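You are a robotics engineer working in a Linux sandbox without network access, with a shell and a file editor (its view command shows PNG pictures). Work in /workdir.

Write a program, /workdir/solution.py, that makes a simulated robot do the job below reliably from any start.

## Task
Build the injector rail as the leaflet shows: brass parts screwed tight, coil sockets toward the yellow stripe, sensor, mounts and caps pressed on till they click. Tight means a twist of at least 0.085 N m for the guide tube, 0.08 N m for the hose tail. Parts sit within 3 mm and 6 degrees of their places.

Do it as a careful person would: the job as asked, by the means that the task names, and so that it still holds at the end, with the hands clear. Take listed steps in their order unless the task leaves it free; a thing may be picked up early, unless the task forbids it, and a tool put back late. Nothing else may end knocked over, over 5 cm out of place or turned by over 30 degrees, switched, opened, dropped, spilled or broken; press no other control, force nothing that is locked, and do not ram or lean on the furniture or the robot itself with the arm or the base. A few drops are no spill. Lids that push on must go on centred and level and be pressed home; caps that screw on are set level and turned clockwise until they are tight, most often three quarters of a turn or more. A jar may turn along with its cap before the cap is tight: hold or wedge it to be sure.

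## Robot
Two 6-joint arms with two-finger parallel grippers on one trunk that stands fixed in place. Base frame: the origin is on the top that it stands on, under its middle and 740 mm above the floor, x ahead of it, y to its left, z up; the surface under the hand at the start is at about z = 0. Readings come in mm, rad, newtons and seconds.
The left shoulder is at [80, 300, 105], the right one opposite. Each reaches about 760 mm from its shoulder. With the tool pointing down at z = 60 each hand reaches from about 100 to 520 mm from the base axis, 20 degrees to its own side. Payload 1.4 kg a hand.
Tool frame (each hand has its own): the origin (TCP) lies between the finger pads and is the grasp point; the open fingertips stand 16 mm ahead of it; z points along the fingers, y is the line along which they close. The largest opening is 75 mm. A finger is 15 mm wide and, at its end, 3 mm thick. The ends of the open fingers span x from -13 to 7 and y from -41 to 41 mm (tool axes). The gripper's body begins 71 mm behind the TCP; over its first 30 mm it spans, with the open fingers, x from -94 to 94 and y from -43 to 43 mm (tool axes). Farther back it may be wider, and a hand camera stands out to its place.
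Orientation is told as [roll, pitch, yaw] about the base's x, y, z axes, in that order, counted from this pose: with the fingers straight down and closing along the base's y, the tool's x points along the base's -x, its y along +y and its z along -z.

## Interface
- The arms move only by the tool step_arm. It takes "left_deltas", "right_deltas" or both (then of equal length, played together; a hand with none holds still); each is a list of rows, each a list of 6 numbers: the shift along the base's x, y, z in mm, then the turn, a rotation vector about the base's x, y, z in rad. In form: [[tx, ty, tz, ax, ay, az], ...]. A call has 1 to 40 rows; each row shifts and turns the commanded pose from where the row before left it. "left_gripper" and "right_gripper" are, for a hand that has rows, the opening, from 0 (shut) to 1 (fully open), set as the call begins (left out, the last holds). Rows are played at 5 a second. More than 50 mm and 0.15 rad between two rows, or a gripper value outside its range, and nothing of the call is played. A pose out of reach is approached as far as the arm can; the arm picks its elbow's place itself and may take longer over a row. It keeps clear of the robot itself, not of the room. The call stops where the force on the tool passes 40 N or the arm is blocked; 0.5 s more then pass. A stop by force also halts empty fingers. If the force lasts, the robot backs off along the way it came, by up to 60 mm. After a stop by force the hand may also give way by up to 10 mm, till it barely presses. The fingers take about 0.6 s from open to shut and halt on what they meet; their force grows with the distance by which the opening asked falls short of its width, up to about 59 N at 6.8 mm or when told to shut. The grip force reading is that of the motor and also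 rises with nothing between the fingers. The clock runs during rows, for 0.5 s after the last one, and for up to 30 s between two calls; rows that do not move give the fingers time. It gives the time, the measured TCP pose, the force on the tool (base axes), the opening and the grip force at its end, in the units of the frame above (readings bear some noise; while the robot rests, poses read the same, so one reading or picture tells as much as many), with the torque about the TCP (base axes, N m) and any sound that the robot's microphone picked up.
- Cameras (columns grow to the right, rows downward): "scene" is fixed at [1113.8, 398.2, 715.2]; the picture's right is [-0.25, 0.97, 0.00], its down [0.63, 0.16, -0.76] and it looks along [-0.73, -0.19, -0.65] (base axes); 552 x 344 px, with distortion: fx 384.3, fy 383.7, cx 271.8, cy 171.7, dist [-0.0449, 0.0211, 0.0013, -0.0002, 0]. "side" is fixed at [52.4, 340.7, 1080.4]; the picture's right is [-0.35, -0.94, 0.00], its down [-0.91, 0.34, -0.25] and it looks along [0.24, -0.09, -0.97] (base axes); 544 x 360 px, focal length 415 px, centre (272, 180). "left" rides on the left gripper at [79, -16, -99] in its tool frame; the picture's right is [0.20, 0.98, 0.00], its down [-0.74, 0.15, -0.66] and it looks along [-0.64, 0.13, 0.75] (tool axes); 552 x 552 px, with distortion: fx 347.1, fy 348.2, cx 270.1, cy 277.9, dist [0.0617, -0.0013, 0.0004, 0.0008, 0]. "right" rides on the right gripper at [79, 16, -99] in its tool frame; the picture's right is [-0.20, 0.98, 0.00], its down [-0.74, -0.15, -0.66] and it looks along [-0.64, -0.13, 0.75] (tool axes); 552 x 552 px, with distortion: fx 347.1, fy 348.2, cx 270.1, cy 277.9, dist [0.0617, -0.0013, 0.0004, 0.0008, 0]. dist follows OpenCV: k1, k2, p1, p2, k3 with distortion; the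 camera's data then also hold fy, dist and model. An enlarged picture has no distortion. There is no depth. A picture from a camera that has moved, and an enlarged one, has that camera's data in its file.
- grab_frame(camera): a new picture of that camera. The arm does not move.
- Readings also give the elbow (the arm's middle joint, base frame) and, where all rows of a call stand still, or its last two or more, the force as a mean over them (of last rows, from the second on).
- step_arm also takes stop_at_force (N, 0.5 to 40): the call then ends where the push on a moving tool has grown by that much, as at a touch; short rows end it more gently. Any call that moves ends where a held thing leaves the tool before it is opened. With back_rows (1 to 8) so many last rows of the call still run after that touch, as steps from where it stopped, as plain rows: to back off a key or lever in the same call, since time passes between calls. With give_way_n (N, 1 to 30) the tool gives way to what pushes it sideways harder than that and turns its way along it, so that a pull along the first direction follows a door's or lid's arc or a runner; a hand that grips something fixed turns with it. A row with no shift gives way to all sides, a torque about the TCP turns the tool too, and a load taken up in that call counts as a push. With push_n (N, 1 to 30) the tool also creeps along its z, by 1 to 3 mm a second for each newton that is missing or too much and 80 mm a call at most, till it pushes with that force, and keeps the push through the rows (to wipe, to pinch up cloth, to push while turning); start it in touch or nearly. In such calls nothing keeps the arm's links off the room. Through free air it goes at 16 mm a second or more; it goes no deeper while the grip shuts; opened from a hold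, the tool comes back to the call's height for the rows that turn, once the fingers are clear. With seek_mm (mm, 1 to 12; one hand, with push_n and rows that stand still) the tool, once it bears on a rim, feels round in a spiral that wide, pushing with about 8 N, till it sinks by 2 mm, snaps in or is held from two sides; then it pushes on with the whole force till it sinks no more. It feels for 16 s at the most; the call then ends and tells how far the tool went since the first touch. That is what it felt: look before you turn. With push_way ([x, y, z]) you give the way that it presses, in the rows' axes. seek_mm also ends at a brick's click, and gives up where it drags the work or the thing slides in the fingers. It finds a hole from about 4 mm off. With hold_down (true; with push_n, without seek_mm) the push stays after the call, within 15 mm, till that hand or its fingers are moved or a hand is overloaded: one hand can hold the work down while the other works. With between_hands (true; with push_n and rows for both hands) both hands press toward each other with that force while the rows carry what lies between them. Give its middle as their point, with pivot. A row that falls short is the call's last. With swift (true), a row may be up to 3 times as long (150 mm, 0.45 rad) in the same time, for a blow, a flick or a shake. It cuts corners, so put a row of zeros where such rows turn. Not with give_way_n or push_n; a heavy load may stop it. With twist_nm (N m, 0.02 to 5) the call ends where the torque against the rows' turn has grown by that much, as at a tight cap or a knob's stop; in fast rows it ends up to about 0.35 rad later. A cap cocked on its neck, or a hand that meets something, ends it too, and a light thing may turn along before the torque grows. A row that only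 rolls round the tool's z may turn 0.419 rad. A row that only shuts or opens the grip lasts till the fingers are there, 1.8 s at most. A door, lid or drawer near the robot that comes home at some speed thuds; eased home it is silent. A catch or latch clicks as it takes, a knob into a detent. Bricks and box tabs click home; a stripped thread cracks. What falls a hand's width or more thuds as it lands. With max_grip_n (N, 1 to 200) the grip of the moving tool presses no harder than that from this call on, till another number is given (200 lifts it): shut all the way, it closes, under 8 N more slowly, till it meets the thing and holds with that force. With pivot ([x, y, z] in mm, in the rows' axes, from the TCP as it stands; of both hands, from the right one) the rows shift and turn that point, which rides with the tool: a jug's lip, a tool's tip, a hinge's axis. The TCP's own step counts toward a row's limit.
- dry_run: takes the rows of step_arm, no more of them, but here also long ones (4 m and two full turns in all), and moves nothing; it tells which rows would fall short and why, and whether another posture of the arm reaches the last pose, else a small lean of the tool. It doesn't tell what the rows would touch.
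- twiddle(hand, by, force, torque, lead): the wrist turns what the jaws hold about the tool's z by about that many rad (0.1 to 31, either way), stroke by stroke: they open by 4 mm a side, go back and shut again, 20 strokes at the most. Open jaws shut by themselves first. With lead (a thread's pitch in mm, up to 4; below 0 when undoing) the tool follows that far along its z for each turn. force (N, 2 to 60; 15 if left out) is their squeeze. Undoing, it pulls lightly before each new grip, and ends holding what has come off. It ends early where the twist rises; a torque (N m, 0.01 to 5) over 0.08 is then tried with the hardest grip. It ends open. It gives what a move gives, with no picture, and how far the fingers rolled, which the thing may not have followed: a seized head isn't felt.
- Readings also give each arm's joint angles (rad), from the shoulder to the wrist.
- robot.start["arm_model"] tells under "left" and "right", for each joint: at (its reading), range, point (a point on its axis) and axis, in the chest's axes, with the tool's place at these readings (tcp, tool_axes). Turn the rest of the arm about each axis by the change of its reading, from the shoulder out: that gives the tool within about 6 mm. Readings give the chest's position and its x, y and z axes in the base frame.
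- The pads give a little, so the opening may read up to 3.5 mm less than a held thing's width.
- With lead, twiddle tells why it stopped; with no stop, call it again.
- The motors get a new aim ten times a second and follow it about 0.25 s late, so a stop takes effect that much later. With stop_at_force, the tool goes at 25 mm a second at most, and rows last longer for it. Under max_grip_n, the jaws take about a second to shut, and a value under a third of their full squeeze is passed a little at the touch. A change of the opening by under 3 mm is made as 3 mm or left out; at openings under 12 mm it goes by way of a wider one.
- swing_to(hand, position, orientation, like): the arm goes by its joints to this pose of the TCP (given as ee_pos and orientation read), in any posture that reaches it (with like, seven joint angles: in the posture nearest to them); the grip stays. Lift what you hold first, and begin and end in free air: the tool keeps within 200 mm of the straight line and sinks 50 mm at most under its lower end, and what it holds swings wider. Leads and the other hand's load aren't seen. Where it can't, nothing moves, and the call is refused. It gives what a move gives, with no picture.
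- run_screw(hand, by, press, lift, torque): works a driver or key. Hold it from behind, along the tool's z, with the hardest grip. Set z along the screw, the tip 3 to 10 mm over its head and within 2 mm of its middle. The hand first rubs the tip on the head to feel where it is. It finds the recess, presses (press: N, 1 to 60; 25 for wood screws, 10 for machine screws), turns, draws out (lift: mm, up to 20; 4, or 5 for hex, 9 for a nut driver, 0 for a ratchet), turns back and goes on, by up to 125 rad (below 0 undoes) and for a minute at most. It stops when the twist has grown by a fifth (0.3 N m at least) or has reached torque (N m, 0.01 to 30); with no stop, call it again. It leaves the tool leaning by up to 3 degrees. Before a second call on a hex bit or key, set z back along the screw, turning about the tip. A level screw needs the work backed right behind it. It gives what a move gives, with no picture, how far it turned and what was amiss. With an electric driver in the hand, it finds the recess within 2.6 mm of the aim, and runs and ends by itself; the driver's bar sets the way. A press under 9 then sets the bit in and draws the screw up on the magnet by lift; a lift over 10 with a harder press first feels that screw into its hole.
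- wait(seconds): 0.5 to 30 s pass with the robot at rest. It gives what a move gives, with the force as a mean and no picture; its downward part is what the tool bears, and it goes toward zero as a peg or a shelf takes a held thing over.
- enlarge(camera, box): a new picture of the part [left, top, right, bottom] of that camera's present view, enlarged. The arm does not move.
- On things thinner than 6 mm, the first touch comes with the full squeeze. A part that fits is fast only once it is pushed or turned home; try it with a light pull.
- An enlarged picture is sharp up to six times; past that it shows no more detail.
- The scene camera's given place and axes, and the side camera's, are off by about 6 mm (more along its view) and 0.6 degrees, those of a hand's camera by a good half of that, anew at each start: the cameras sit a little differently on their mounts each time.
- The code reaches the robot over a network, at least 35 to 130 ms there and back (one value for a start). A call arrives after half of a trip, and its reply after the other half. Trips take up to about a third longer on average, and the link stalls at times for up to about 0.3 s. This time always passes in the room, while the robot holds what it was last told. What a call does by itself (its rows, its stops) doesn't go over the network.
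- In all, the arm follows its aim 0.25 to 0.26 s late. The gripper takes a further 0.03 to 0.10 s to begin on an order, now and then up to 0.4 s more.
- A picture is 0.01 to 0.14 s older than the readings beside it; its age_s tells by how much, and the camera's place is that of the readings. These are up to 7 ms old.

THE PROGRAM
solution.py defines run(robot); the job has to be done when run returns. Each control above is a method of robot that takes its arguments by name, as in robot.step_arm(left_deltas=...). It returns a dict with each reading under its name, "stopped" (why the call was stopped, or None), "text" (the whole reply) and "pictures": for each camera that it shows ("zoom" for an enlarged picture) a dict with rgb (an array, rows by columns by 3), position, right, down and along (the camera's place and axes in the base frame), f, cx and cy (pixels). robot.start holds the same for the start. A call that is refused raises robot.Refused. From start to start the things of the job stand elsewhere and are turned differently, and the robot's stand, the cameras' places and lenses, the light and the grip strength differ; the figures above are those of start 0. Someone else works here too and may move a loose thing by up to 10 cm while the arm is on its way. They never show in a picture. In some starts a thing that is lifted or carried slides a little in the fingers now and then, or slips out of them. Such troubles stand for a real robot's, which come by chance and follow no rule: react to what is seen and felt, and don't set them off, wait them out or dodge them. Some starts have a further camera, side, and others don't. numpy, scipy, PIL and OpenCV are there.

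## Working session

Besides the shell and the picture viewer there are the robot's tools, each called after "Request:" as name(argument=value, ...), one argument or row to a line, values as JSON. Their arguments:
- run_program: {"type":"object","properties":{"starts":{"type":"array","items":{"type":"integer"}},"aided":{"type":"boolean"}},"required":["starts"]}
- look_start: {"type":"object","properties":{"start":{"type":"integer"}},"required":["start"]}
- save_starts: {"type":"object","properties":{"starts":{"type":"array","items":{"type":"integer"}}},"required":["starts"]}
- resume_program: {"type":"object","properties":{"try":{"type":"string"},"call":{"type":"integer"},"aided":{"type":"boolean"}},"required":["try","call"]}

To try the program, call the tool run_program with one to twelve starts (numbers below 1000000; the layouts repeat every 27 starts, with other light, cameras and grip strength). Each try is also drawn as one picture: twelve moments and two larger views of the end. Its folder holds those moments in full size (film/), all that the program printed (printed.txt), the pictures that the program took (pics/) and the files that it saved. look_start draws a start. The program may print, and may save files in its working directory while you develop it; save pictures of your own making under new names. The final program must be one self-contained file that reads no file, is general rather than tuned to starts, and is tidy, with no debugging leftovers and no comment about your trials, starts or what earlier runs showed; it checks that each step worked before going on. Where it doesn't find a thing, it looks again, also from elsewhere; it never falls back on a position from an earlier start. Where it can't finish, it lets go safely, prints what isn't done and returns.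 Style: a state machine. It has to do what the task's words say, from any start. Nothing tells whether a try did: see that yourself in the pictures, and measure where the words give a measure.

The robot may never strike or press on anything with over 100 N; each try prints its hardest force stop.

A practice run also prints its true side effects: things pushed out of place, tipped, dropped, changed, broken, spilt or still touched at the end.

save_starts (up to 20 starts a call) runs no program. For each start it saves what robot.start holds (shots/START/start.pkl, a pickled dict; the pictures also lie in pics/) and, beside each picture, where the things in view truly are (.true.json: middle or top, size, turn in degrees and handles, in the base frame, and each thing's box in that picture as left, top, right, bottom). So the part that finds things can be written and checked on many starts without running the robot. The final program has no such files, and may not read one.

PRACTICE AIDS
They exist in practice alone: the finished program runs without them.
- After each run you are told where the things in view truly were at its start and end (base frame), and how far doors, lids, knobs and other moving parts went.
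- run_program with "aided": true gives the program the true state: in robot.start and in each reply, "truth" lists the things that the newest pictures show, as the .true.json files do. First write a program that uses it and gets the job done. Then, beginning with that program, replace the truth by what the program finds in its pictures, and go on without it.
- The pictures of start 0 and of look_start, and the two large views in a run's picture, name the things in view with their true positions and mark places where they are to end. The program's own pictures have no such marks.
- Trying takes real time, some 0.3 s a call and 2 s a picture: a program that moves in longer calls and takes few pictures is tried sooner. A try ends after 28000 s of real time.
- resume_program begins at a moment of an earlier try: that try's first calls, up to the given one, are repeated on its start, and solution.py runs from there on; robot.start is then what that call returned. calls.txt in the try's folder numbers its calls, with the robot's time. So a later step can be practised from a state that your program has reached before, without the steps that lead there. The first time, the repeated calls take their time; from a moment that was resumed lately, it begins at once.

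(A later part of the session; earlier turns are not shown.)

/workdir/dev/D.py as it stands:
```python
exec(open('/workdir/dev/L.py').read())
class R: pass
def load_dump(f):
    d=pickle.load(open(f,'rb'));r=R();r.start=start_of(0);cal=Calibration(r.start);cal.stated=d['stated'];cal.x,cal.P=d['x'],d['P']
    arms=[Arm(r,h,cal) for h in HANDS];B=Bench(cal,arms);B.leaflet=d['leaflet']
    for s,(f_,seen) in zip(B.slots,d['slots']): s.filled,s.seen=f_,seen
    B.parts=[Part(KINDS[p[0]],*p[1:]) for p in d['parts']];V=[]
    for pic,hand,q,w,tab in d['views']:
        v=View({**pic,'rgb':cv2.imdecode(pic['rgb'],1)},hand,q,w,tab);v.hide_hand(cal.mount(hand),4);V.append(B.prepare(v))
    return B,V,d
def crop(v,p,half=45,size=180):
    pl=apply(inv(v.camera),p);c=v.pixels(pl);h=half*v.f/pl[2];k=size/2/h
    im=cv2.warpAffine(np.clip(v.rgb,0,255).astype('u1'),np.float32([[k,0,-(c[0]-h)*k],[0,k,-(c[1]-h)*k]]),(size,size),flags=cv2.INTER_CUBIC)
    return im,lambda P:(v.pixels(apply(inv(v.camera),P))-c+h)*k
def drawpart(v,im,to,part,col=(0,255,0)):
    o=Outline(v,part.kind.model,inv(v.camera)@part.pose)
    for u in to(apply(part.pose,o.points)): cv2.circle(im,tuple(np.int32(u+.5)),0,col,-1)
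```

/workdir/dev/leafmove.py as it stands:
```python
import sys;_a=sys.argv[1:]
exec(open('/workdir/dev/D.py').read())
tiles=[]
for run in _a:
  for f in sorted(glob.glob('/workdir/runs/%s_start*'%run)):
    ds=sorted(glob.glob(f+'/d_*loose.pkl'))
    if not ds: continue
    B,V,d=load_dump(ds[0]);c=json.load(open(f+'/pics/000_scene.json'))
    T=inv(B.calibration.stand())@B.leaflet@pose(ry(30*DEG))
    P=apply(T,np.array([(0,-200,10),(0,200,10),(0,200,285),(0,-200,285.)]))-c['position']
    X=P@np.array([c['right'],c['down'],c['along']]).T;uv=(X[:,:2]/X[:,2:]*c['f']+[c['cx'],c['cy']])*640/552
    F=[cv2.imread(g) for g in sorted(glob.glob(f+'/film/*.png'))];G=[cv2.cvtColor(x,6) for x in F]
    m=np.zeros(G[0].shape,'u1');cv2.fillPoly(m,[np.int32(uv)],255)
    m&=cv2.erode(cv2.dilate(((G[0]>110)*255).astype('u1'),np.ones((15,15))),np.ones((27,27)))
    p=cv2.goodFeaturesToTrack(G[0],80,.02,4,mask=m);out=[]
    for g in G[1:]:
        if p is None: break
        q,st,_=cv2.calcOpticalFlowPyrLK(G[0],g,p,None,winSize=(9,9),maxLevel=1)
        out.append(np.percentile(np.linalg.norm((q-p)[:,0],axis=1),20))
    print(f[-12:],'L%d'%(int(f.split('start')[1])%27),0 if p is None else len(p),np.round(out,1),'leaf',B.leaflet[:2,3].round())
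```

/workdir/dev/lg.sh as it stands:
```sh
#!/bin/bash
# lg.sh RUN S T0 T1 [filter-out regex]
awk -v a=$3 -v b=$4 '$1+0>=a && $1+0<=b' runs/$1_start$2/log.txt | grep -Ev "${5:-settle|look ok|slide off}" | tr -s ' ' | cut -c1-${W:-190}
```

Request:
run_program(
  starts=[165,192,142,143,144,145,146,147,148,149,150,151],
)

```text
start 165: the program ran to its end; ended at 886 s after 402 calls; force stops 0; side effects: none; picture: runs/041_start165/film.png
truly, at the start (base frame, mm): plunger middle [557.0, -221.0, 13.0], turned -95.0 degrees; injector coil middle [174.0, 228.0, 14.0], turned 94.0 degrees; plunger middle [304.0, -142.0, 13.0], turned 97.0 degrees; injector coil middle [420.0, 165.0, 14.0], turned 163.0 degrees; plunger middle [490.0, -128.0, 13.0], turned 68.0 degrees; injector coil middle [230.0, 99.0, 14.0], turned 178.0 degrees; plunger middle [769.0, -39.0, 13.0], turned -108.0 degrees; injector coil middle [191.0, 16.0, 14.0], turned 142.0 degrees; guide tube middle [427.0, 95.0, 10.0], turned -14.0 degrees; coil cap middle [301.0, 75.0, 8.0], turned -39.0 degrees; guide tube middle [257.0, 185.0, 10.0], turned 58.0 degrees; coil cap middle [714.0, -43.0, 8.0], turned 1.0 degrees; guide tube middle [323.0, -93.0, 10.0], turned -32.0 degrees; coil cap middle [396.0, -129.0, 8.0], turned -171.0 degrees; guide tube middle [169.0, -67.0, 10.0], turned 81.0 degrees; coil cap middle [687.0, 147.0, 8.0], turned 66.0 degrees
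truly, at the end (base frame, mm): plunger middle [406.0, -18.0, 51.0], turned -57.0 degrees; injector coil middle [174.0, 228.0, 14.0], turned 94.0 degrees; plunger middle [447.0, -23.0, 51.0], turned 143.0 degrees; injector coil middle [502.0, 147.0, 14.0], turned 149.0 degrees; plunger middle [489.0, -28.0, 51.0], turned 39.0 degrees; injector coil middle [230.0, 99.0, 14.0], turned 178.0 degrees; plunger middle [771.0, -60.0, 6.0], turned 156.0 degrees; injector coil middle [191.0, 16.0, 14.0], turned 142.0 degrees; guide tube middle [427.0, 95.0, 10.0], turned -14.0 degrees; coil cap middle [301.0, 75.0, 8.0], turned -39.0 degrees; guide tube middle [257.0, 185.0, 10.0], turned 58.0 degrees; coil cap middle [611.0, -49.0, 8.0], turned 1.0 degrees; guide tube middle [323.0, -93.0, 10.0], turned -32.0 degrees; coil cap middle [396.0, -129.0, 8.0], turned -171.0 degrees; guide tube middle [169.0, -67.0, 10.0], turned 81.0 degrees; coil cap middle [687.0, 147.0, 8.0], turned 66.0 degrees
t 885 ###................. effort 88 cpu 367

start 192: the program ran to its end; ended at 1148 s after 643 calls; force stops 0; side effects: none; picture: runs/041_start192/film.png
truly, at the start (base frame, mm): plunger middle [557.0, -221.0, 13.0], turned -95.0 degrees; injector coil middle [174.0, 228.0, 14.0], turned 94.0 degrees; plunger middle [304.0, -142.0, 13.0], turned 97.0 degrees; injector coil middle [420.0, 165.0, 14.0], turned 163.0 degrees; plunger middle [490.0, -128.0, 13.0], turned 68.0 degrees; injector coil middle [230.0, 99.0, 14.0], turned 178.0 degrees; plunger middle [769.0, -39.0, 13.0], turned -108.0 degrees; injector coil middle [191.0, 16.0, 14.0], turned 142.0 degrees; guide tube middle [427.0, 95.0, 10.0], turned -14.0 degrees; coil cap middle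 [301.0, 75.0, 8.0], turned -39.0 degrees; guide tube middle [257.0, 185.0, 10.0], turned 58.0 degrees; coil cap middle [714.0, -43.0, 8.0], turned 1.0 degrees; guide tube middle [323.0, -93.0, 10.0], turned -32.0 degrees; coil cap middle [396.0, -129.0, 8.0], turned -171.0 degrees; guide tube middle [169.0, -67.0, 10.0], turned 81.0 degrees; coil cap middle [687.0, 147.0, 8.0], turned 66.0 degrees
truly, at the end (base frame, mm): plunger middle [405.0, -18.0, 51.0], turned -69.0 degrees; injector coil middle [174.0, 228.0, 14.0], turned 94.0 degrees; plunger middle [447.0, -23.0, 51.0], turned 150.0 degrees; injector coil middle [420.0, 165.0, 14.0], turned 163.0 degrees; plunger middle [489.0, -28.0, 51.0], turned 72.0 degrees; injector coil middle [230.0, 99.0, 14.0], turned 178.0 degrees; plunger middle [764.0, 26.0, 6.0], turned 51.0 degrees; injector coil middle [191.0, 16.0, 14.0], turned 142.0 degrees; guide tube middle [427.0, 95.0, 10.0], turned -14.0 degrees; coil cap middle [301.0, 75.0, 8.0], turned -39.0 degrees; guide tube middle [257.0, 185.0, 10.0], turned 58.0 degrees; coil cap middle [713.0, -44.0, 8.0], turned 1.0 degrees; guide tube middle [323.0, -93.0, 10.0], turned -32.0 degrees; coil cap middle [396.0, -129.0, 8.0], turned -171.0 degrees; guide tube middle [169.0, -67.0, 10.0], turned 81.0 degrees; coil cap middle [687.0, 147.0, 8.0], turned 66.0 degrees
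t 1147 ###................. effort 97 cpu 249

start 142: the program ran to its end; ended at 2001 s after 1193 calls; force stops 0; side effects: none; picture: runs/041_start142/film.png
truly, at the start (base frame, mm): plunger middle [512.0, -155.0, 13.0], turned -26.0 degrees; injector coil middle [483.0, 362.0, 14.0], turned -97.0 degrees; plunger middle [447.0, 182.0, 13.0], turned 136.0 degrees; injector coil middle [400.0, 375.0, 14.0], turned 57.0 degrees; plunger middle [384.0, -154.0, 13.0], turned 131.0 degrees; injector coil middle [400.0, 599.0, 14.0], turned -63.0 degrees; plunger middle [142.0, -177.0, 13.0], turned -37.0 degrees; injector coil middle [377.0, 464.0, 14.0], turned -122.0 degrees; guide tube middle [132.0, 418.0, 10.0], turned -163.0 degrees; coil cap middle [504.0, 120.0, 8.0], turned 57.0 degrees; guide tube middle [275.0, 167.0, 10.0], turned 54.0 degrees; coil cap middle [244.0, 86.0, 8.0], turned 144.0 degrees; guide tube middle [445.0, 265.0, 10.0], turned -100.0 degrees; coil cap middle [401.0, -102.0, 8.0], turned -8.0 degrees; guide tube middle [558.0, 480.0, 10.0], turned 63.0 degrees; coil cap middle [204.0, 17.0, 8.0], turned -149.0 degrees
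truly, at the end (base frame, mm): injector coil middle [344.0, 136.0, 64.0], turned -95.0 degrees; injector coil middle [341.0, 95.0, 64.0], turned -95.0 degrees; injector coil middle [347.0, 179.0, 64.0], turned -96.0 degrees; injector coil middle [351.0, 220.0, 64.0], turned -94.0 degrees; guide tube middle [353.0, 178.0, 62.0], turned 166.0 degrees; coil cap middle [350.0, 136.0, 86.0], turned -54.0 degrees; guide tube middle [347.0, 94.0, 62.0], turned 76.0 degrees; coil cap middle [347.0, 94.0, 86.0], turned -96.0 degrees; guide tube middle [350.0, 136.0, 62.0], turned -4.0 degrees; coil cap middle [356.0, 220.0, 86.0], turned 32.0 degrees; guide tube middle [356.0, 220.0, 62.0], turned 126.0 degrees; coil cap middle [353.0, 178.0, 86.0], turned -167.0 degrees; hose tail middle [360.0, 261.0, 58.0], turned 96.0 degrees; temperature sensor middle [343.0, 53.0, 59.0], turned -156.0 degrees; rubber mount middle [320.0, 264.0, 39.0], turned -80.0 degrees; rubber mount middle [303.0, 56.0, 39.0], turned 178.0 degrees
t 2001 #################### effort 276 cpu 159

start 143: the program ran to its end; ended at 1932 s after 1197 calls; force stops 0; side effects: none; picture: runs/041_start143/film.png
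truly, at the start (base frame, mm): plunger middle [157.0, -138.0, 13.0], turned 130.0 degrees; injector coil middle [504.0, 648.0, 14.0], turned 129.0 degrees; plunger middle [225.0, 55.0, 13.0], turned -131.0 degrees; injector coil middle [237.0, 500.0, 14.0], turned -139.0 degrees; plunger middle [366.0, -155.0, 13.0], turned 3.0 degrees; injector coil middle [504.0, 516.0, 14.0], turned -161.0 degrees; plunger middle [419.0, 110.0, 13.0], turned 58.0 degrees; injector coil middle [479.0, 361.0, 14.0], turned 21.0 degrees; guide tube middle [466.0, 231.0, 10.0], turned 160.0 degrees; coil cap middle [393.0, -61.0, 8.0], turned -153.0 degrees; guide tube middle [195.0, 260.0, 10.0], turned 100.0 degrees; coil cap middle [340.0, -218.0, 8.0], turned 72.0 degrees; guide tube middle [185.0, 594.0, 10.0], turned -133.0 degrees; coil cap middle [358.0, 14.0, 8.0], turned -62.0 degrees; guide tube middle [393.0, 202.0, 10.0], turned 102.0 degrees; coil cap middle [445.0, 31.0, 8.0], turned 18.0 degrees
truly, at the end (base frame, mm): injector coil middle [327.0, 270.0, 64.0], turned -89.0 degrees; injector coil middle [328.0, 186.0, 64.0], turned -89.0 degrees; injector coil middle [327.0, 227.0, 64.0], turned -87.0 degrees; injector coil middle [329.0, 144.0, 64.0], turned -89.0 degrees; guide tube middle [333.0, 228.0, 62.0], turned 172.0 degrees; coil cap middle [333.0, 228.0, 86.0], turned -166.0 degrees; guide tube middle [334.0, 186.0, 62.0], turned -179.0 degrees; coil cap middle [333.0, 270.0, 86.0], turned 97.0 degrees; guide tube middle [333.0, 270.0, 62.0], turned 20.0 degrees; coil cap middle [335.0, 144.0, 86.0], turned -135.0 degrees; guide tube middle [335.0, 144.0, 62.0], turned 92.0 degrees; coil cap middle [334.0, 186.0, 86.0], turned 150.0 degrees; hose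 tail middle [332.0, 311.0, 58.0], turned 11.0 degrees; temperature sensor middle [336.0, 103.0, 59.0], turned -138.0 degrees; rubber mount middle [296.0, 102.0, 39.0], turned 43.0 degrees; rubber mount middle [292.0, 310.0, 39.0], turned -61.0 degrees
t 1932 #################### effort 280 cpu 156

start 144: the program ran to its end; ended at 1768 s after 1083 calls; force stops 0; side effects: none; picture: runs/041_start144/film.png
truly, at the start (base frame, mm): plunger middle [397.0, 49.0, 13.0], turned -3.0 degrees; injector coil middle [500.0, 301.0, 14.0], turned 133.0 degrees; plunger middle [119.0, 92.0, 13.0], turned -109.0 degrees; injector coil middle [289.0, 692.0, 14.0], turned -80.0 degrees; plunger middle [392.0, 256.0, 13.0], turned -90.0 degrees; injector coil middle [421.0, 825.0, 14.0], turned 152.0 degrees; plunger middle [72.0, 131.0, 13.0], turned -27.0 degrees; injector coil middle [413.0, 395.0, 14.0], turned 21.0 degrees; guide tube middle [523.0, 504.0, 10.0], turned 80.0 degrees; coil cap middle [207.0, 459.0, 8.0], turned 55.0 degrees; guide tube middle [447.0, 576.0, 10.0], turned 51.0 degrees; coil cap middle [406.0, 300.0, 8.0], turned -161.0 degrees; guide tube middle [192.0, 522.0, 10.0], turned -164.0 degrees; coil cap middle [509.0, 231.0, 8.0], turned -179.0 degrees; guide tube middle [361.0, 714.0, 10.0], turned 174.0 degrees; coil cap middle [216.0, 18.0, 8.0], turned -136.0 degrees
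truly, at the end (base frame, mm): injector coil middle [320.0, 394.0, 64.0], turned -91.0 degrees; injector coil middle [322.0, 437.0, 64.0], turned -93.0 degrees; injector coil middle [324.0, 479.0, 64.0], turned -93.0 degrees; injector coil middle [317.0, 353.0, 64.0], turned -93.0 degrees; guide tube middle [325.0, 395.0, 62.0], turned -123.0 degrees; coil cap middle [323.0, 353.0, 86.0], turned 8.0 degrees; guide tube middle [327.0, 437.0, 62.0], turned 18.0 degrees; coil cap middle [325.0, 395.0, 86.0], turned -143.0 degrees; guide tube middle [323.0, 353.0, 62.0], turned -162.0 degrees; coil cap middle [327.0, 437.0, 86.0], turned 103.0 degrees; guide tube middle [330.0, 479.0, 62.0], turned 127.0 degrees; coil cap middle [330.0, 479.0, 86.0], turned -104.0 degrees; hose tail middle [332.0, 520.0, 58.0], turned -163.0 degrees; temperature sensor middle [321.0, 312.0, 59.0], turned -129.0 degrees; rubber mount middle [281.0, 314.0, 39.0], turned -175.0 degrees; rubber mount middle [292.0, 522.0, 39.0], turned -118.0 degrees
t 1767 #################### effort 274 cpu 111

start 145: the program ran to its end; ended at 1686 s after 1086 calls; force stops 0; side effects: none; picture: runs/041_start145/film.png
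truly, at the start (base frame, mm): plunger middle [205.0, 233.0, 13.0], turned 69.0 degrees; injector coil middle [323.0, 530.0, 14.0], turned -49.0 degrees; plunger middle [260.0, 448.0, 13.0], turned 29.0 degrees; injector coil middle [506.0, 679.0, 14.0], turned -18.0 degrees; plunger middle [543.0, 95.0, 13.0], turned -31.0 degrees; injector coil middle [473.0, 334.0, 14.0], turned -82.0 degrees; plunger middle [214.0, 339.0, 13.0], turned 63.0 degrees; injector coil middle [431.0, 558.0, 14.0], turned 101.0 degrees; guide tube middle [406.0, 654.0, 10.0], turned 115.0 degrees; coil cap middle [452.0, -31.0, 8.0], turned 135.0 degrees; guide tube middle [98.0, 507.0, 10.0], turned -108.0 degrees; coil cap middle [440.0, 421.0, 8.0], turned 176.0 degrees; guide tube middle [214.0, 579.0, 10.0], turned -149.0 degrees; coil cap middle [502.0, 180.0, 8.0], turned -23.0 degrees; guide tube middle [161.0, 414.0, 10.0], turned 80.0 degrees; coil cap middle [444.0, 55.0, 8.0], turned 137.0 degrees
truly, at the end (base frame, mm): injector coil middle [314.0, 303.0, 64.0], turned -93.0 degrees; injector coil middle [319.0, 387.0, 64.0], turned -94.0 degrees; injector coil middle [321.0, 430.0, 64.0], turned -94.0 degrees; injector coil middle [317.0, 345.0, 64.0], turned -91.0 degrees; guide tube middle [327.0, 429.0, 62.0], turned 147.0 degrees; coil cap middle [327.0, 429.0, 86.0], turned -152.0 degrees; guide tube middle [325.0, 387.0, 62.0], turned 138.0 degrees; coil cap middle [320.0, 303.0, 86.0], turned 87.0 degrees; guide tube middle [322.0, 345.0, 62.0], turned -64.0 degrees; coil cap middle [322.0, 345.0, 86.0], turned -110.0 degrees; guide tube middle [320.0, 303.0, 62.0], turned -145.0 degrees; coil cap middle [325.0, 387.0, 86.0], turned -172.0 degrees; hose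 tail middle [330.0, 470.0, 58.0], turned 129.0 degrees; temperature sensor middle [317.0, 262.0, 59.0], turned -125.0 degrees; rubber mount middle [277.0, 265.0, 39.0], turned 106.0 degrees; rubber mount middle [290.0, 472.0, 39.0], turned 123.0 degrees
t 1686 #################### effort 269 cpu 103

start 146: the program ran to its end; ended at 2256 s after 1312 calls; force stops 0; side effects: none; picture: runs/041_start146/film.png
truly, at the start (base frame, mm): plunger middle [527.0, -144.0, 13.0], turned 135.0 degrees; injector coil middle [521.0, 365.0, 14.0], turned -131.0 degrees; plunger middle [208.0, 171.0, 13.0], turned -29.0 degrees; injector coil middle [374.0, 592.0, 14.0], turned 105.0 degrees; plunger middle [423.0, 196.0, 13.0], turned 125.0 degrees; injector coil middle [498.0, 272.0, 14.0], turned -68.0 degrees; plunger middle [417.0, 102.0, 13.0], turned 56.0 degrees; injector coil middle [427.0, 330.0, 14.0], turned -157.0 degrees; guide tube middle [234.0, 478.0, 10.0], turned 99.0 degrees; coil cap middle [448.0, 151.0, 8.0], turned -158.0 degrees; guide tube middle [643.0, 592.0, 10.0], turned -178.0 degrees; coil cap middle [422.0, -79.0, 8.0], turned -76.0 degrees; guide tube middle [436.0, 455.0, 10.0], turned 83.0 degrees; coil cap middle [516.0, 219.0, 8.0], turned 161.0 degrees; guide tube middle [192.0, 275.0, 10.0], turned 30.0 degrees; coil cap middle [115.0, 184.0, 8.0], turned 155.0 degrees
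truly, at the end (base frame, mm): plunger middle [344.0, 356.0, 51.0], turned 169.0 degrees; injector coil middle [337.0, 314.0, 64.0], turned -92.0 degrees; injector coil middle [338.0, 357.0, 64.0], turned -93.0 degrees; injector coil middle [336.0, 273.0, 64.0], turned -91.0 degrees; injector coil middle [335.0, 230.0, 64.0], turned -91.0 degrees; guide tube middle [343.0, 314.0, 62.0], turned -171.0 degrees; coil cap middle [341.0, 230.0, 86.0], turned 175.0 degrees; guide tube middle [344.0, 356.0, 62.0], turned 119.0 degrees; coil cap middle [344.0, 356.0, 86.0], turned -14.0 degrees; guide tube middle [342.0, 272.0, 62.0], turned 98.0 degrees; coil cap middle [342.0, 272.0, 86.0], turned 70.0 degrees; guide tube middle [341.0, 230.0, 62.0], turned 154.0 degrees; coil cap middle [343.0, 314.0, 86.0], turned 165.0 degrees; hose tail middle [345.0, 397.0, 58.0], turned 120.0 degrees; temperature sensor middle [339.0, 189.0, 59.0], turned -129.0 degrees; rubber mount middle [305.0, 398.0, 39.0], turned 24.0 degrees
t 2256 #################### effort 292 cpu 157

start 147: the program ran to its end; ended at 1723 s after 1088 calls; force stops 0; side effects: none; picture: runs/041_start147/film.png
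truly, at the start (base frame, mm): plunger middle [419.0, 107.0, 13.0], turned 45.0 degrees; injector coil middle [355.0, 704.0, 14.0], turned -8.0 degrees; plunger middle [198.0, 22.0, 13.0], turned 96.0 degrees; injector coil middle [493.0, 470.0, 14.0], turned 130.0 degrees; plunger middle [237.0, 114.0, 13.0], turned -67.0 degrees; injector coil middle [451.0, 367.0, 14.0], turned 169.0 degrees; plunger middle [499.0, 248.0, 13.0], turned 48.0 degrees; injector coil middle [258.0, 704.0, 14.0], turned -32.0 degrees; guide tube middle [485.0, 738.0, 10.0], turned -163.0 degrees; coil cap middle [354.0, 104.0, 8.0], turned -101.0 degrees; guide tube middle [265.0, 388.0, 10.0], turned -111.0 degrees; coil cap middle [216.0, 257.0, 8.0], turned -38.0 degrees; guide tube middle [222.0, 336.0, 10.0], turned 12.0 degrees; coil cap middle [454.0, 256.0, 8.0], turned 57.0 degrees; guide tube middle [506.0, 633.0, 10.0], turned -66.0 degrees; coil cap middle [361.0, -32.0, 8.0], turned 18.0 degrees
truly, at the end (base frame, mm): injector coil middle [343.0, 397.0, 64.0], turned -91.0 degrees; injector coil middle [342.0, 355.0, 64.0], turned -92.0 degrees; injector coil middle [341.0, 313.0, 64.0], turned -90.0 degrees; injector coil middle [343.0, 440.0, 64.0], turned -91.0 degrees; guide tube middle [349.0, 439.0, 62.0], turned -131.0 degrees; coil cap middle [348.0, 397.0, 86.0], turned -82.0 degrees; guide tube middle [347.0, 313.0, 62.0], turned 101.0 degrees; coil cap middle [348.0, 355.0, 86.0], turned -41.0 degrees; guide tube middle [348.0, 355.0, 62.0], turned 129.0 degrees; coil cap middle [347.0, 313.0, 86.0], turned -19.0 degrees; guide tube middle [348.0, 397.0, 62.0], turned 59.0 degrees; coil cap middle [349.0, 439.0, 86.0], turned 117.0 degrees; hose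 tail middle [350.0, 480.0, 58.0], turned 150.0 degrees; temperature sensor middle [346.0, 272.0, 59.0], turned -121.0 degrees; rubber mount middle [306.0, 273.0, 39.0], turned -156.0 degrees; rubber mount middle [310.0, 481.0, 39.0], turned 112.0 degrees
t 1723 #################### effort 269 cpu 106

start 148: the program ran to its end; ended at 1914 s after 1101 calls; force stops 0; side effects: none; picture: runs/041_start148/film.png
truly, at the start (base frame, mm): plunger middle [418.0, 449.0, 13.0], turned -104.0 degrees; injector coil middle [277.0, 640.0, 14.0], turned 170.0 degrees; plunger middle [251.0, 347.0, 13.0], turned -55.0 degrees; injector coil middle [480.0, 572.0, 14.0], turned -140.0 degrees; plunger middle [406.0, 239.0, 13.0], turned 109.0 degrees; injector coil middle [113.0, 508.0, 14.0], turned -99.0 degrees; plunger middle [418.0, 348.0, 13.0], turned -16.0 degrees; injector coil middle [529.0, 489.0, 14.0], turned -53.0 degrees; guide tube middle [126.0, 587.0, 10.0], turned 114.0 degrees; coil cap middle [453.0, 471.0, 8.0], turned 104.0 degrees; guide tube middle [571.0, 800.0, 10.0], turned 32.0 degrees; coil cap middle [202.0, 56.0, 8.0], turned 41.0 degrees; guide tube middle [394.0, 704.0, 10.0], turned -119.0 degrees; coil cap middle [542.0, 431.0, 8.0], turned 77.0 degrees; guide tube middle [221.0, 724.0, 10.0], turned 163.0 degrees; coil cap middle [469.0, 126.0, 8.0], turned -180.0 degrees
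truly, at the end (base frame, mm): injector coil middle [337.0, 449.0, 64.0], turned -86.0 degrees; injector coil middle [342.0, 366.0, 64.0], turned -85.0 degrees; injector coil middle [335.0, 492.0, 64.0], turned -87.0 degrees; injector coil middle [340.0, 408.0, 64.0], turned -87.0 degrees; guide tube middle [348.0, 366.0, 62.0], turned -166.0 degrees; coil cap middle [348.0, 366.0, 86.0], turned -5.0 degrees; guide tube middle [341.0, 492.0, 62.0], turned 24.0 degrees; coil cap middle [341.0, 492.0, 86.0], turned 71.0 degrees; guide tube middle [346.0, 408.0, 62.0], turned -124.0 degrees; coil cap middle [346.0, 408.0, 86.0], turned 98.0 degrees; guide tube middle [343.0, 450.0, 62.0], turned -142.0 degrees; coil cap middle [343.0, 450.0, 86.0], turned 127.0 degrees; hose tail middle [338.0, 533.0, 58.0], turned -117.0 degrees; temperature sensor middle [350.0, 326.0, 59.0], turned -112.0 degrees; rubber mount middle [298.0, 531.0, 39.0], turned -109.0 degrees; rubber mount middle [310.0, 323.0, 39.0], turned 115.0 degrees
t 1914 #################### effort 273 cpu 118

start 149: the program ran to its end; ended at 1761 s after 1088 calls; force stops 0; side effects: none; picture: runs/041_start149/film.png
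truly, at the start (base frame, mm): plunger middle [488.0, 69.0, 13.0], turned 120.0 degrees; injector coil middle [167.0, 358.0, 14.0], turned -150.0 degrees; plunger middle [417.0, 9.0, 13.0], turned -115.0 degrees; injector coil middle [504.0, 552.0, 14.0], turned 123.0 degrees; plunger middle [329.0, 127.0, 13.0], turned -104.0 degrees; injector coil middle [408.0, 392.0, 14.0], turned -21.0 degrees; plunger middle [214.0, 237.0, 13.0], turned -72.0 degrees; injector coil middle [423.0, 483.0, 14.0], turned 121.0 degrees; guide tube middle [144.0, 434.0, 10.0], turned -116.0 degrees; coil cap middle [186.0, 130.0, 8.0], turned 179.0 degrees; guide tube middle [313.0, 581.0, 10.0], turned -152.0 degrees; coil cap middle [141.0, 59.0, 8.0], turned -21.0 degrees; guide tube middle [432.0, 248.0, 10.0], turned 7.0 degrees; coil cap middle [296.0, -108.0, 8.0], turned -91.0 degrees; guide tube middle [482.0, 687.0, 10.0], turned -59.0 degrees; coil cap middle [373.0, -71.0, 8.0], turned -129.0 degrees
truly, at the end (base frame, mm): plunger middle [328.0, 341.0, 51.0], turned -88.0 degrees; injector coil middle [325.0, 382.0, 64.0], turned -92.0 degrees; injector coil middle [322.0, 341.0, 64.0], turned -94.0 degrees; injector coil middle [316.0, 257.0, 64.0], turned -94.0 degrees; injector coil middle [319.0, 299.0, 64.0], turned -95.0 degrees; guide tube middle [325.0, 298.0, 62.0], turned 107.0 degrees; coil cap middle [322.0, 257.0, 86.0], turned 171.0 degrees; guide tube middle [328.0, 340.0, 62.0], turned 117.0 degrees; coil cap middle [325.0, 298.0, 86.0], turned 88.0 degrees; guide tube middle [322.0, 257.0, 62.0], turned 96.0 degrees; coil cap middle [331.0, 382.0, 86.0], turned -113.0 degrees; guide tube middle [331.0, 382.0, 62.0], turned 117.0 degrees; coil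 cap middle [328.0, 340.0, 86.0], turned -171.0 degrees; hose tail middle [333.0, 423.0, 58.0], turned -94.0 degrees; temperature sensor middle [320.0, 216.0, 59.0], turned -93.0 degrees; rubber mount middle [280.0, 218.0, 39.0], turned 69.0 degrees
t 1760 #################### effort 271 cpu 113

start 150: the program ran to its end; ended at 1947 s after 1223 calls; force stops 0; side effects: none; picture: runs/041_start150/film.png
truly, at the start (base frame, mm): plunger middle [476.0, 73.0, 13.0], turned -132.0 degrees; injector coil middle [312.0, 631.0, 14.0], turned 167.0 degrees; plunger middle [454.0, 261.0, 13.0], turned 5.0 degrees; injector coil middle [276.0, 520.0, 14.0], turned -142.0 degrees; plunger middle [206.0, 88.0, 13.0], turned 90.0 degrees; injector coil middle [465.0, 511.0, 14.0], turned -51.0 degrees; plunger middle [469.0, 291.0, 13.0], turned 22.0 degrees; injector coil middle [469.0, 383.0, 14.0], turned 35.0 degrees; coil cap middle [239.0, 391.0, 8.0], turned 117.0 degrees; guide tube middle [436.0, 588.0, 10.0], turned 33.0 degrees; coil cap middle [501.0, 172.0, 8.0], turned 93.0 degrees; guide tube middle [211.0, 680.0, 10.0], turned -75.0 degrees; coil cap middle [222.0, -73.0, 8.0], turned 176.0 degrees; guide tube middle [211.0, 506.0, 10.0], turned 107.0 degrees; coil cap middle [372.0, 36.0, 8.0], turned -117.0 degrees; hose tail middle [189.0, 13.0, 10.0], turned 118.0 degrees
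truly, at the end (base frame, mm): injector coil middle [360.0, 405.0, 64.0], turned -90.0 degrees; injector coil middle [359.0, 321.0, 64.0], turned -90.0 degrees; injector coil middle [360.0, 362.0, 64.0], turned -91.0 degrees; injector coil middle [359.0, 278.0, 64.0], turned -91.0 degrees; guide tube middle [366.0, 404.0, 62.0], turned 131.0 degrees; coil cap middle [365.0, 278.0, 86.0], turned 114.0 degrees; guide tube middle [365.0, 320.0, 62.0], turned 120.0 degrees; coil cap middle [365.0, 320.0, 86.0], turned 2.0 degrees; guide tube middle [366.0, 362.0, 62.0], turned 109.0 degrees; coil cap middle [366.0, 362.0, 86.0], turned 177.0 degrees; guide tube middle [365.0, 278.0, 62.0], turned 149.0 degrees; coil cap middle [366.0, 404.0, 86.0], turned -145.0 degrees; hose tail middle [367.0, 445.0, 58.0], turned -148.0 degrees; temperature sensor middle [364.0, 237.0, 59.0], turned -101.0 degrees; rubber mount middle [327.0, 446.0, 39.0], turned 80.0 degrees; rubber mount middle [324.0, 238.0, 39.0], turned 39.0 degrees
t 1946 #################### effort 287 cpu 166

start 151: the program ran to its end; ended at 1799 s after 1167 calls; force stops 0; side effects: none; picture: runs/041_start151/film.png
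truly, at the start (base frame, mm): plunger middle [505.0, 8.0, 13.0], turned 29.0 degrees; injector coil middle [396.0, 580.0, 14.0], turned 106.0 degrees; plunger middle [458.0, 107.0, 13.0], turned -15.0 degrees; injector coil middle [186.0, 410.0, 14.0], turned 116.0 degrees; plunger middle [525.0, 128.0, 13.0], turned 18.0 degrees; injector coil middle [516.0, 259.0, 14.0], turned 8.0 degrees; plunger middle [431.0, 175.0, 13.0], turned 56.0 degrees; injector coil middle [247.0, 470.0, 14.0], turned 32.0 degrees; guide tube middle [405.0, 526.0, 10.0], turned -160.0 degrees; coil cap middle [243.0, 286.0, 8.0], turned -4.0 degrees; guide tube middle [628.0, 569.0, 10.0], turned 36.0 degrees; coil cap middle [205.0, 180.0, 8.0], turned 6.0 degrees; guide tube middle [175.0, 253.0, 10.0], turned 124.0 degrees; coil cap middle [250.0, 93.0, 8.0], turned 140.0 degrees; guide tube middle [267.0, 557.0, 10.0], turned -125.0 degrees; coil cap middle [391.0, -38.0, 8.0], turned -94.0 degrees
truly, at the end (base frame, mm): plunger middle [346.0, 270.0, 51.0], turned 22.0 degrees; injector coil middle [336.0, 312.0, 64.0], turned -88.0 degrees; plunger middle [349.0, 229.0, 51.0], turned -117.0 degrees; injector coil middle [343.0, 228.0, 64.0], turned -87.0 degrees; plunger middle [342.0, 312.0, 51.0], turned 19.0 degrees; injector coil middle [340.0, 270.0, 64.0], turned -85.0 degrees; injector coil middle [347.0, 186.0, 64.0], turned -86.0 degrees; guide tube middle [349.0, 229.0, 62.0], turned 95.0 degrees; coil cap middle [352.0, 187.0, 86.0], turned -97.0 degrees; guide tube middle [342.0, 312.0, 62.0], turned 144.0 degrees; coil cap middle [349.0, 229.0, 86.0], turned -12.0 degrees; guide tube middle [352.0, 187.0, 62.0], turned 85.0 degrees; coil cap middle [346.0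, 270.0, 86.0], turned 129.0 degrees; guide tube middle [346.0, 270.0, 62.0], turned 94.0 degrees; coil cap middle [342.0, 312.0, 86.0], turned 66.0 degrees; hose tail middle [339.0, 353.0, 58.0], turned 115.0 degrees
t 1799 #################### effort 266 cpu 116
```

```bash
cd /workdir; python dev/leafmove.py 041 | cut -c1-110; W=150 dev/lg.sh 041 192 230 900 'look |settle|slide off|PLAN|plan |REACH_B|DRAW_N|FIND' | head -120
```

```text
041_start142 L7 15 [0.5 0.4 0.4 0.3 0.4 0.3 0.4 0.3 0.6 0.5 0. ] leaf [241. -94.]
041_start143 L8 80 [0.1 0.2 0.2 0.2 0.2 0.2 0.1 0.1 0.2 0.2 0. ] leaf [248. -19.]
041_start144 L9 1 [7.3 7.3 7.3 7.3 7.3 7.3 7.3 7.3 7.3 7.3 0.2] leaf [260. -43.]
041_start145 L10 80 [0.2 0.2 0.2 0.2 0.2 0.1 0.1 0.1 0.2 0.1 0. ] leaf [255.  50.]
041_start146 L11 1 [0.9 0.9 0.9 0.9 0.8 0.9 0.9 0.9 0.9 0.9 0. ] leaf [253.  34.]
041_start147 L12 80 [0.1 0.2 0.2 0.1 0.2 0.2 0.2 0.2 0.2 0.1 0. ] leaf [203.  13.]
041_start148 L13 80 [0.1 0.1 0.1 0.1 0.1 0.1 0.1 0.1 0.1 0.1 0. ] leaf [255.  43.]
041_start149 L14 13 [ 1.1  0.8  0.8  0.8  1.1  1.1  1.   1.5  0.8 19.7  0.4] leaf [225. -18.]
041_start150 L15 80 [0.1 0.1 0.1 0.1 0.1 0.1 0.1 0.1 0.1 0.1 0. ] leaf [232. -50.]
041_start151 L16 80 [0.1 0.1 0.1 0.1 0.1 0.1 0.1 0.1 0.1 0.1 0. ] leaf [246. -53.]
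041_start165 L3 80 [0.2 0.2 0.2 0.2 0.2 0.2 0.2 0.2 0.2 0.2 0. ] leaf [245.   1.]
041_start192 L3 70 [0.3 1.8 0.4 0.4 0.4 0.4 3.8 3.6 0.3 0.4 0.3] leaf [244.   0.]
 231.6 displacement [ 8.7 21.4 12.6] 0.86 [21.1 81.5 22.8 6.7 6.5 75.4]
 234.6 displacement [ 7.6 14.9 9.7] 0.83 [22.1 72.9 38.1 0.1 5.7 75.4]
 237.3 displacement [ 8.2 16.2 8. ] 0.81 [22.4 73.9 36.5 1. 5.3 74.8]
 241.8 #162 step_arm {'push_n': 2} F [9.7 4.2 0.5] M [ 0. 12. 9.] w 0.0 tcp [766.3 -38.2 20.7] | 
 244.6 before rise tip [ 47.9 -301.3 20. ] F [5.5 1.6 0.3] tcp [727.7 -29.9 5.1]
 253.7 loose plunger lying [ 45. -328.1 6. ] sup 0.56 lying d[-1.3 -0. -1. ] z-1.0 dyaw 7
 253.7 nudge None
 253.7 MAKE_WAY #171 
 253.7 nudge left tip[ 6.8 5.7 12. ] ax[-2.1 -9. -3.9] way[30.6 25.7 0. ]
 253.7 nudge left tip[ 0. 0. 25.9] ax[-1.8 -8.8 -4.4] way[91.9 77.1 0. ]
 280.3 displacement None 0.18 [-23.4 72.6 29. 12.6 3.1 71. ]
 286.0 loose plunger upright [ 33.5 -350.8 11.7] sup 0.67 lying d[ 7.5 21.6 -6.9] z-1.1 dyaw 72
 286.0 nudge None
 286.0 MAKE_WAY #180 
 286.0 nudge left tip[ 6.8 5.7 12. ] ax[-2.1 -9. -3.9] way[30.6 25.7 0. ]
 286.0 nudge right tip[ -3.1 -17.6 22.9] ax[ 4.8 -8. -3.6] way[10.4 59.1 0. ]
 309.7 displacement None 0.18 [23.3 74. 34.6 6.3 0.5 70.1]
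 313.0 loose plunger upright [-173. -155.7 12.9] sup 0.84 upright d[ 0.5 -1.9 -0.5] z-0.5 dyaw -1
 313.0 APPROACH #187 
 317.9 loose plunger upright [-172.6 -157.5 12.4] sup 0.78 upright d[-0.1 4.3 1.7] z1.2 dyaw 4
 317.9 PICK #189 
 326.1 held ['0.93', '0.93'] w10.5 was p[ 7.3 -0. 28.6] ax[-19.6 0. -53.8] now p[ 4.6 -0.7 28.9] ax[-19.3 0.5 -54. ]
 326.1 amend cost 2.4 tilt 20 -> slot
 326.1 ALIGN #198 
 330.2 held ['0.82', '0.82'] w10.5 was p[ 4.6 -0.7 28.9] ax[-19.3 0.5 -54. ] now p[ 4.5 -0.7 29. ] ax[-19.7 0.3 -53.8]
 335.3 foot [ 0.6 -1.4 12.2] ax [-0.2 0.4]
 335.3 INSERT #207 
 337.3 #208 step_arm {'push_n': 3} F [3. 2.2 4.5] M [-12. 2. 1.] w 10.5 tcp [405.2 -29.5 68.9] | 
 339.3 #209 step_arm {'push_n': 3} F [2. 1.3 4.5] M [-8. 7. -1.] w 10.5 tcp [404.8 -29.5 62.2] | 
 339.3 foot [ 0.7 -0.9 -1.4] ax [-0.6 0.5]
 339.3 LET_GO #209 
 344.0 CHECK #213 plunger 21
 344.0 seated plunger p[-0.1 -0.2 -1. ] ax[-0.8 1.1 57.3] yaw 0.5 sup 0.61 len 36
 348.5 loose plunger upright [ 40.5 -311.5 11.7] sup 0.58 lying d[ 11.6 -11. -7.5] z-1.7 dyaw 72
 348.5 nudge left tip[ 6.8 5.7 12. ] ax[-1.8 -8.8 -4.4] way[76.6 64.3 0. ]
 366.4 displacement [-8.8 -8.9 0.2] 0.73 [-21.4 73.1 31.7 9.8 1.2 70.1]
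 369.1 loose plunger lying [ 52. -322.5 4.3] sup 0.81 lying d[-13.3 -6.9 0.3] z-1.5 dyaw -1
 369.1 nudge left tip[ 6.8 5.7 12. ] ax[-2.1 -9. -3.9] way[30.6 25.7 0. ]
 378.6 displacement [ 4.8 -2.4 -1. ] 0.74 [-22.2 76. 28.4 6.5 0.7 73. ]
 379.9 displacement [ 5.5 -3.9 2.2] 0.68 [-21.8 76.6 28.8 6.2 0.6 72.8]
 381.9 displacement [ 4.6 -2.5 -0.6] 0.74 [-21.7 77.1 27.5 7.2 0.6 72.7]
 386.3 #238 step_arm {'push_n': 2} F [-1.6 0.7 1.3] M [-3. -7. 3.] w 0.0 tcp [744. -14.9 20. ] | 
 388.9 before rise tip [ 74. -305.3 5.9] F [ 4.1 -4. 1.2] tcp [721.7 11.8 21.1]
 402.9 loose plunger lying [ 38.8 -329.4 4.5] sup 0.67 lying d[-4.4 -2. 0.3] z-1.1 dyaw 8
 402.9 nudge left tip[ 6.5 5.5 12. ] ax[-2.1 -9. -3.9] way[30.6 25.7 0. ]
 414.3 displacement [ 5.5 -2.1 0.1] 0.63 [-22.6 80.2 21.3 10.3 1.1 72.9]
 417.2 displacement [ 5.2 -2.8 0.4] 0.65 [-22. 81.1 18.3 12.2 0.5 72.7]
 421.6 #254 step_arm {'push_n': 2} F [-1.5 0.4 2.2] M [-4. -5. -1.] w 0.0 tcp [745.4 -22. 29.1] | 
 424.2 before rise tip [ 68.7 -306.2 6.3] F [ 5.5 -2.9 0.6] tcp [721.9 6.3 21.8]
 433.8 loose plunger lying [ 34.4 -331.4 4.9] sup 0.78 lying d[3.9 2. 0. ] z-1.1 dyaw 7
 433.8 nudge left tip[ 6.2 5.2 12. ] ax[-2.1 -9. -3.9] way[30.6 25.7 0. ]
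 444.9 displacement [ 1.6 -0.4 -2.2] 0.64 [-22.2 76.7 28.5 6.8 0.9 72.8]
 449.2 #268 step_arm {'push_n': 2} F [-15.1 6.7 4.4] M [ 7. -2. 3.] w 0.0 tcp [741.9 -20.9 28.5] | 
 451.8 before rise tip [ 67.4 -301.3 6.1] F [ 3.2 -2.4 0.7] tcp [716.9 5.5 21.6]
 465.0 loose plunger lying [ 46.4 -320.6 6. ] sup 0.71 lying d[-3.1 -2.5 -1.7] z-1.7 dyaw -4
 465.0 nudge left tip[ 5.9 5. 12. ] ax[-1.8 -8.8 -4.4] way[76.6 64.3 0. ]
 478.1 displacement [-0.1 -5.2 -0.7] 0.70 [-22.6 75.3 28.8 10.9 2.3 70.6]
 479.1 PRINT Trouble: something is in the way under the hand w0.0
 479.1 PUT_BACK #282 
 479.1 BACK_OFF #282 
 479.1 before rise tip [ 48.6 -324. 57.4] F [-6.9 1.7 2.2] tcp [737.6 -16.3 74.3]
 482.2 loose plunger lying [ 43.3 -323.1 4.3] sup 0.68 lying d[-1.3 -3.6 0.2] z-1.5 dyaw 1
 482.2 nudge None
 482.2 MAKE_WAY #285 
 482.2 nudge left tip[ 0. 0. 12.] ax[-1.3 -9.1 -3.9] way[30.6 25.7 0. ]
 482.2 nudge right tip[ 0. 0. 25.9] ax[-0. -8.9 -4.5] way[10.4 59.1 0. ]
 509.4 displacement None 0.10 [ 25.1 70.6 36.7 17.8 -28.2 -108.7]
 517.7 loose plunger upright [ 42.5 -309.5 12.9] sup 0.69 lying d[ 8.4 -7. -4.6] z2.3 dyaw 87
 517.7 nudge left tip[ 5.8 4.9 12. ] ax[-1. -8.9 -4.4] way[76.6 64.3 0. ]
 535.2 displacement [ -7.3 -10.7 -5.4] 0.72 [-23.2 69.2 39.2 6.7 7.1 72.7]
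 538.5 displacement [ -7.5 -10.5 -8.8] 0.68 [-23.6 74.5 30.8 10.4 7.6 73.2]
 541.3 displacement [ -7.1 -12.9 -4.3] 0.69 [-23.6 77.3 24.4 13.2 7.4 73.3]
 541.3 displacement [ -7.1 -12.9 -4.3] 0.69 [-23.6 77.3 24.4 13.2 7.4 73.3]
 541.3 PRINT Trouble: a pose is out of reach w0.0
 541.3 PUT_BACK #307 
 541.3 BACK_OFF #307 
 541.3 before rise tip [ 49.6 -321.7 40.7] F [0.7 0.2 1.2] tcp [735.7 -16.7 57.8]
 545.3 loose plunger lying [ 50.9 -316.5 8.3] sup 0.72 lying d[-9.3 -8.2 -1.3] z1.0 dyaw -0
 545.3 nudge left tip[ 5.8 4.9 12. ] ax[-2.8 -8.6 -4.3] way[30.6 25.7 0. ]
 554.7 displacement [ 4.6 -4.6 -3.1] 0.73 [-20.6 77.2 27.1 9.6 -5.2 79.7]
 556.5 displacement [ 3.7 -6.1 -2.3] 0.74 [-20.2 79.2 22.4 12.1 -5.7 79.5]
 556.5 displacement [ 3.7 -6. -2.2] 0.74 [-20.2 79.2 22.4 12.1 -5.7 79.5]
 556.5 PRINT Trouble: a pose is out of reach w0.0
 556.5 PUT_BACK #320 
 556.5 BACK_OFF #320 
 556.5 before rise tip [ 50.7 -323.1 44.7] F [-1.2 -0.2 0.7] tcp [737.3 -12.2 62. ]
 563.9 loose plunger lying [ 41.6 -324.7 7. ] sup 0.68 lying d[ 3.4 0.3 -0.8] z0.2 dyaw -1
 563.9 nudge left tip[ 5.9 4.9 12. ] ax[-1.8 -8.8 -4.4] way[76.6 64.3 0. ]
 577.5 displacement [-2. -4.5 0.1] 0.72 [-22.1 75.8 26.3 12.5 1.8 70.1]
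 577.5 PRINT Trouble: a pose is out of reach w0.0
 577.5 PUT_BACK #327 
 577.5 BACK_OFF #327 
 577.5 before rise tip [ 52.2 -319. 44.4] F [13. -5.5 -0.9] tcp [733.5 -12. 62.2]
 586.5 loose plunger lying [ 45. -324.5 6.2] sup 0.65 lying d[-1.6 2.2 -0.8] z-0.6 dyaw 0
 586.5 nudge left tip[ 5.9 4.9 12. ] ax[-1.8 -8.8 -4.4] way[76.6 64.3 0. ]
 600.3 displacement [ 2.6 -7.4 -1.9] 0.73 [-22.3 75.7 25.4 12.5 1.9 70.8]
 603.4 displacement [ 1.9 -9.3 -2.8] 0.70 [-22. 79.5 19. 16.3 1.4 70.2]
 606.6 loose plunger lying [ 43.4 -322.2 5.4] sup 0.78 lying d[-1.7 -7.2 0.2] z-0.4 dyaw 0
 606.6 nudge left tip[ 5.8 4.9 12. ] ax[-1.3 -9.1 -3.9] way[30.6 25.7 0. ]
 615.3 displacement [ 1. 2.1 -3.2] 0.70 [-23.3 74.4 32.6 4.7 6.3 74.8]
 617.5 displacement [ 1.5 1.6 -1.5] 0.67 [-23.4 73.9 34.2 4. 6.6 75.2]
 621.9 #352 step_arm {'push_n': 2} F [0.5 0.2 1.8] M [-3. -2. 1.] w 0.0 tcp [739.8 -20.3 28.6] | 
 624.5 before rise tip [ 71.7 -300.1 6.7] F [ 4. -2.7 0.9] tcp [715.9 8.8 22.3]
 637.1 loose plunger lying [ 41.7 -329.4 5.6] sup 0.07 None
 641.8 loose plunger lying [ 88.8 -337.8 6. ] sup 0.54 lying d[-0.7 0.9 0.2] z0.2 dyaw -0
 641.8 nudge left tip[ 4. 6.9 12. ] ax[ 0.4 -8.8 -4.7] way[ 60. 103.9 0. ]
 647.8 #365 step_arm {} F [ 0. -0.1 0.3] M [ 0. -2. 1.] w 0.0 tcp [602.6 196. 299.5] | left hand out of reach, approached as far as the arm can: row 1
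 649.3 #366 step_arm {} F [-9.2 3.1 -6.9] M [-5. -9. -3.] w 0.0 tcp [610.4 187.5 281.8] | left hand out of reach, approached as far as the arm can: ro
 650.1 #367 step_arm {} F [ 0. 0.9 -0.8] M [ 0. 4. -2.] w 0.0 tcp [610.2 186.3 282.2] | left hand out of reach, approached as far as the arm can: row 
 650.1 PRINT Trouble: something is in the way under the hand w0.0
 650.1 PUT_BACK #367 
 650.1 BACK_OFF #367 
 652.8 loose plunger lying [ 88.1 -336.9 6.2] sup 0.72 lying d[-1.6 -1. -0.5] z-0.2 dyaw 1
 652.8 nudge left tip[ 0. 0. 12.] ax[-0.4 -9. -4.3] way[50. 86.6 0. ]
 665.3 displacement [ 3.6 -3.4 -3.8] 0.71 [-20.5 75.8 29.2 9.1 8.5 86.1]
 668.2 displacement [ 3. -3.6 -2.6] 0.70 [-20.3 77.3 26.7 10.4 8.2 86.1]
 672.5 #379 step_arm {'push_n': 2} F [-0.8 0.2 1.9] M [ 1. -6. 0.] w 0.0 tcp [762. 18.5 27.9] | 
 678.1 before rise tip [ 132.8 -256.8 3.1] F [ 4.4 -2.4 0.7] tcp [680.3 73.6 18.7]
 687.7 loose plunger lying [ 85.6 -332.7 6. ] sup 0.71 lying d[ 2.4 -4.5 0.2] z0.2 dyaw -0
 687.7 nudge left tip[ 4. 6.9 12. ] ax[ 0.4 -8.8 -4.7] way[ 60. 103.9 0. ]
```

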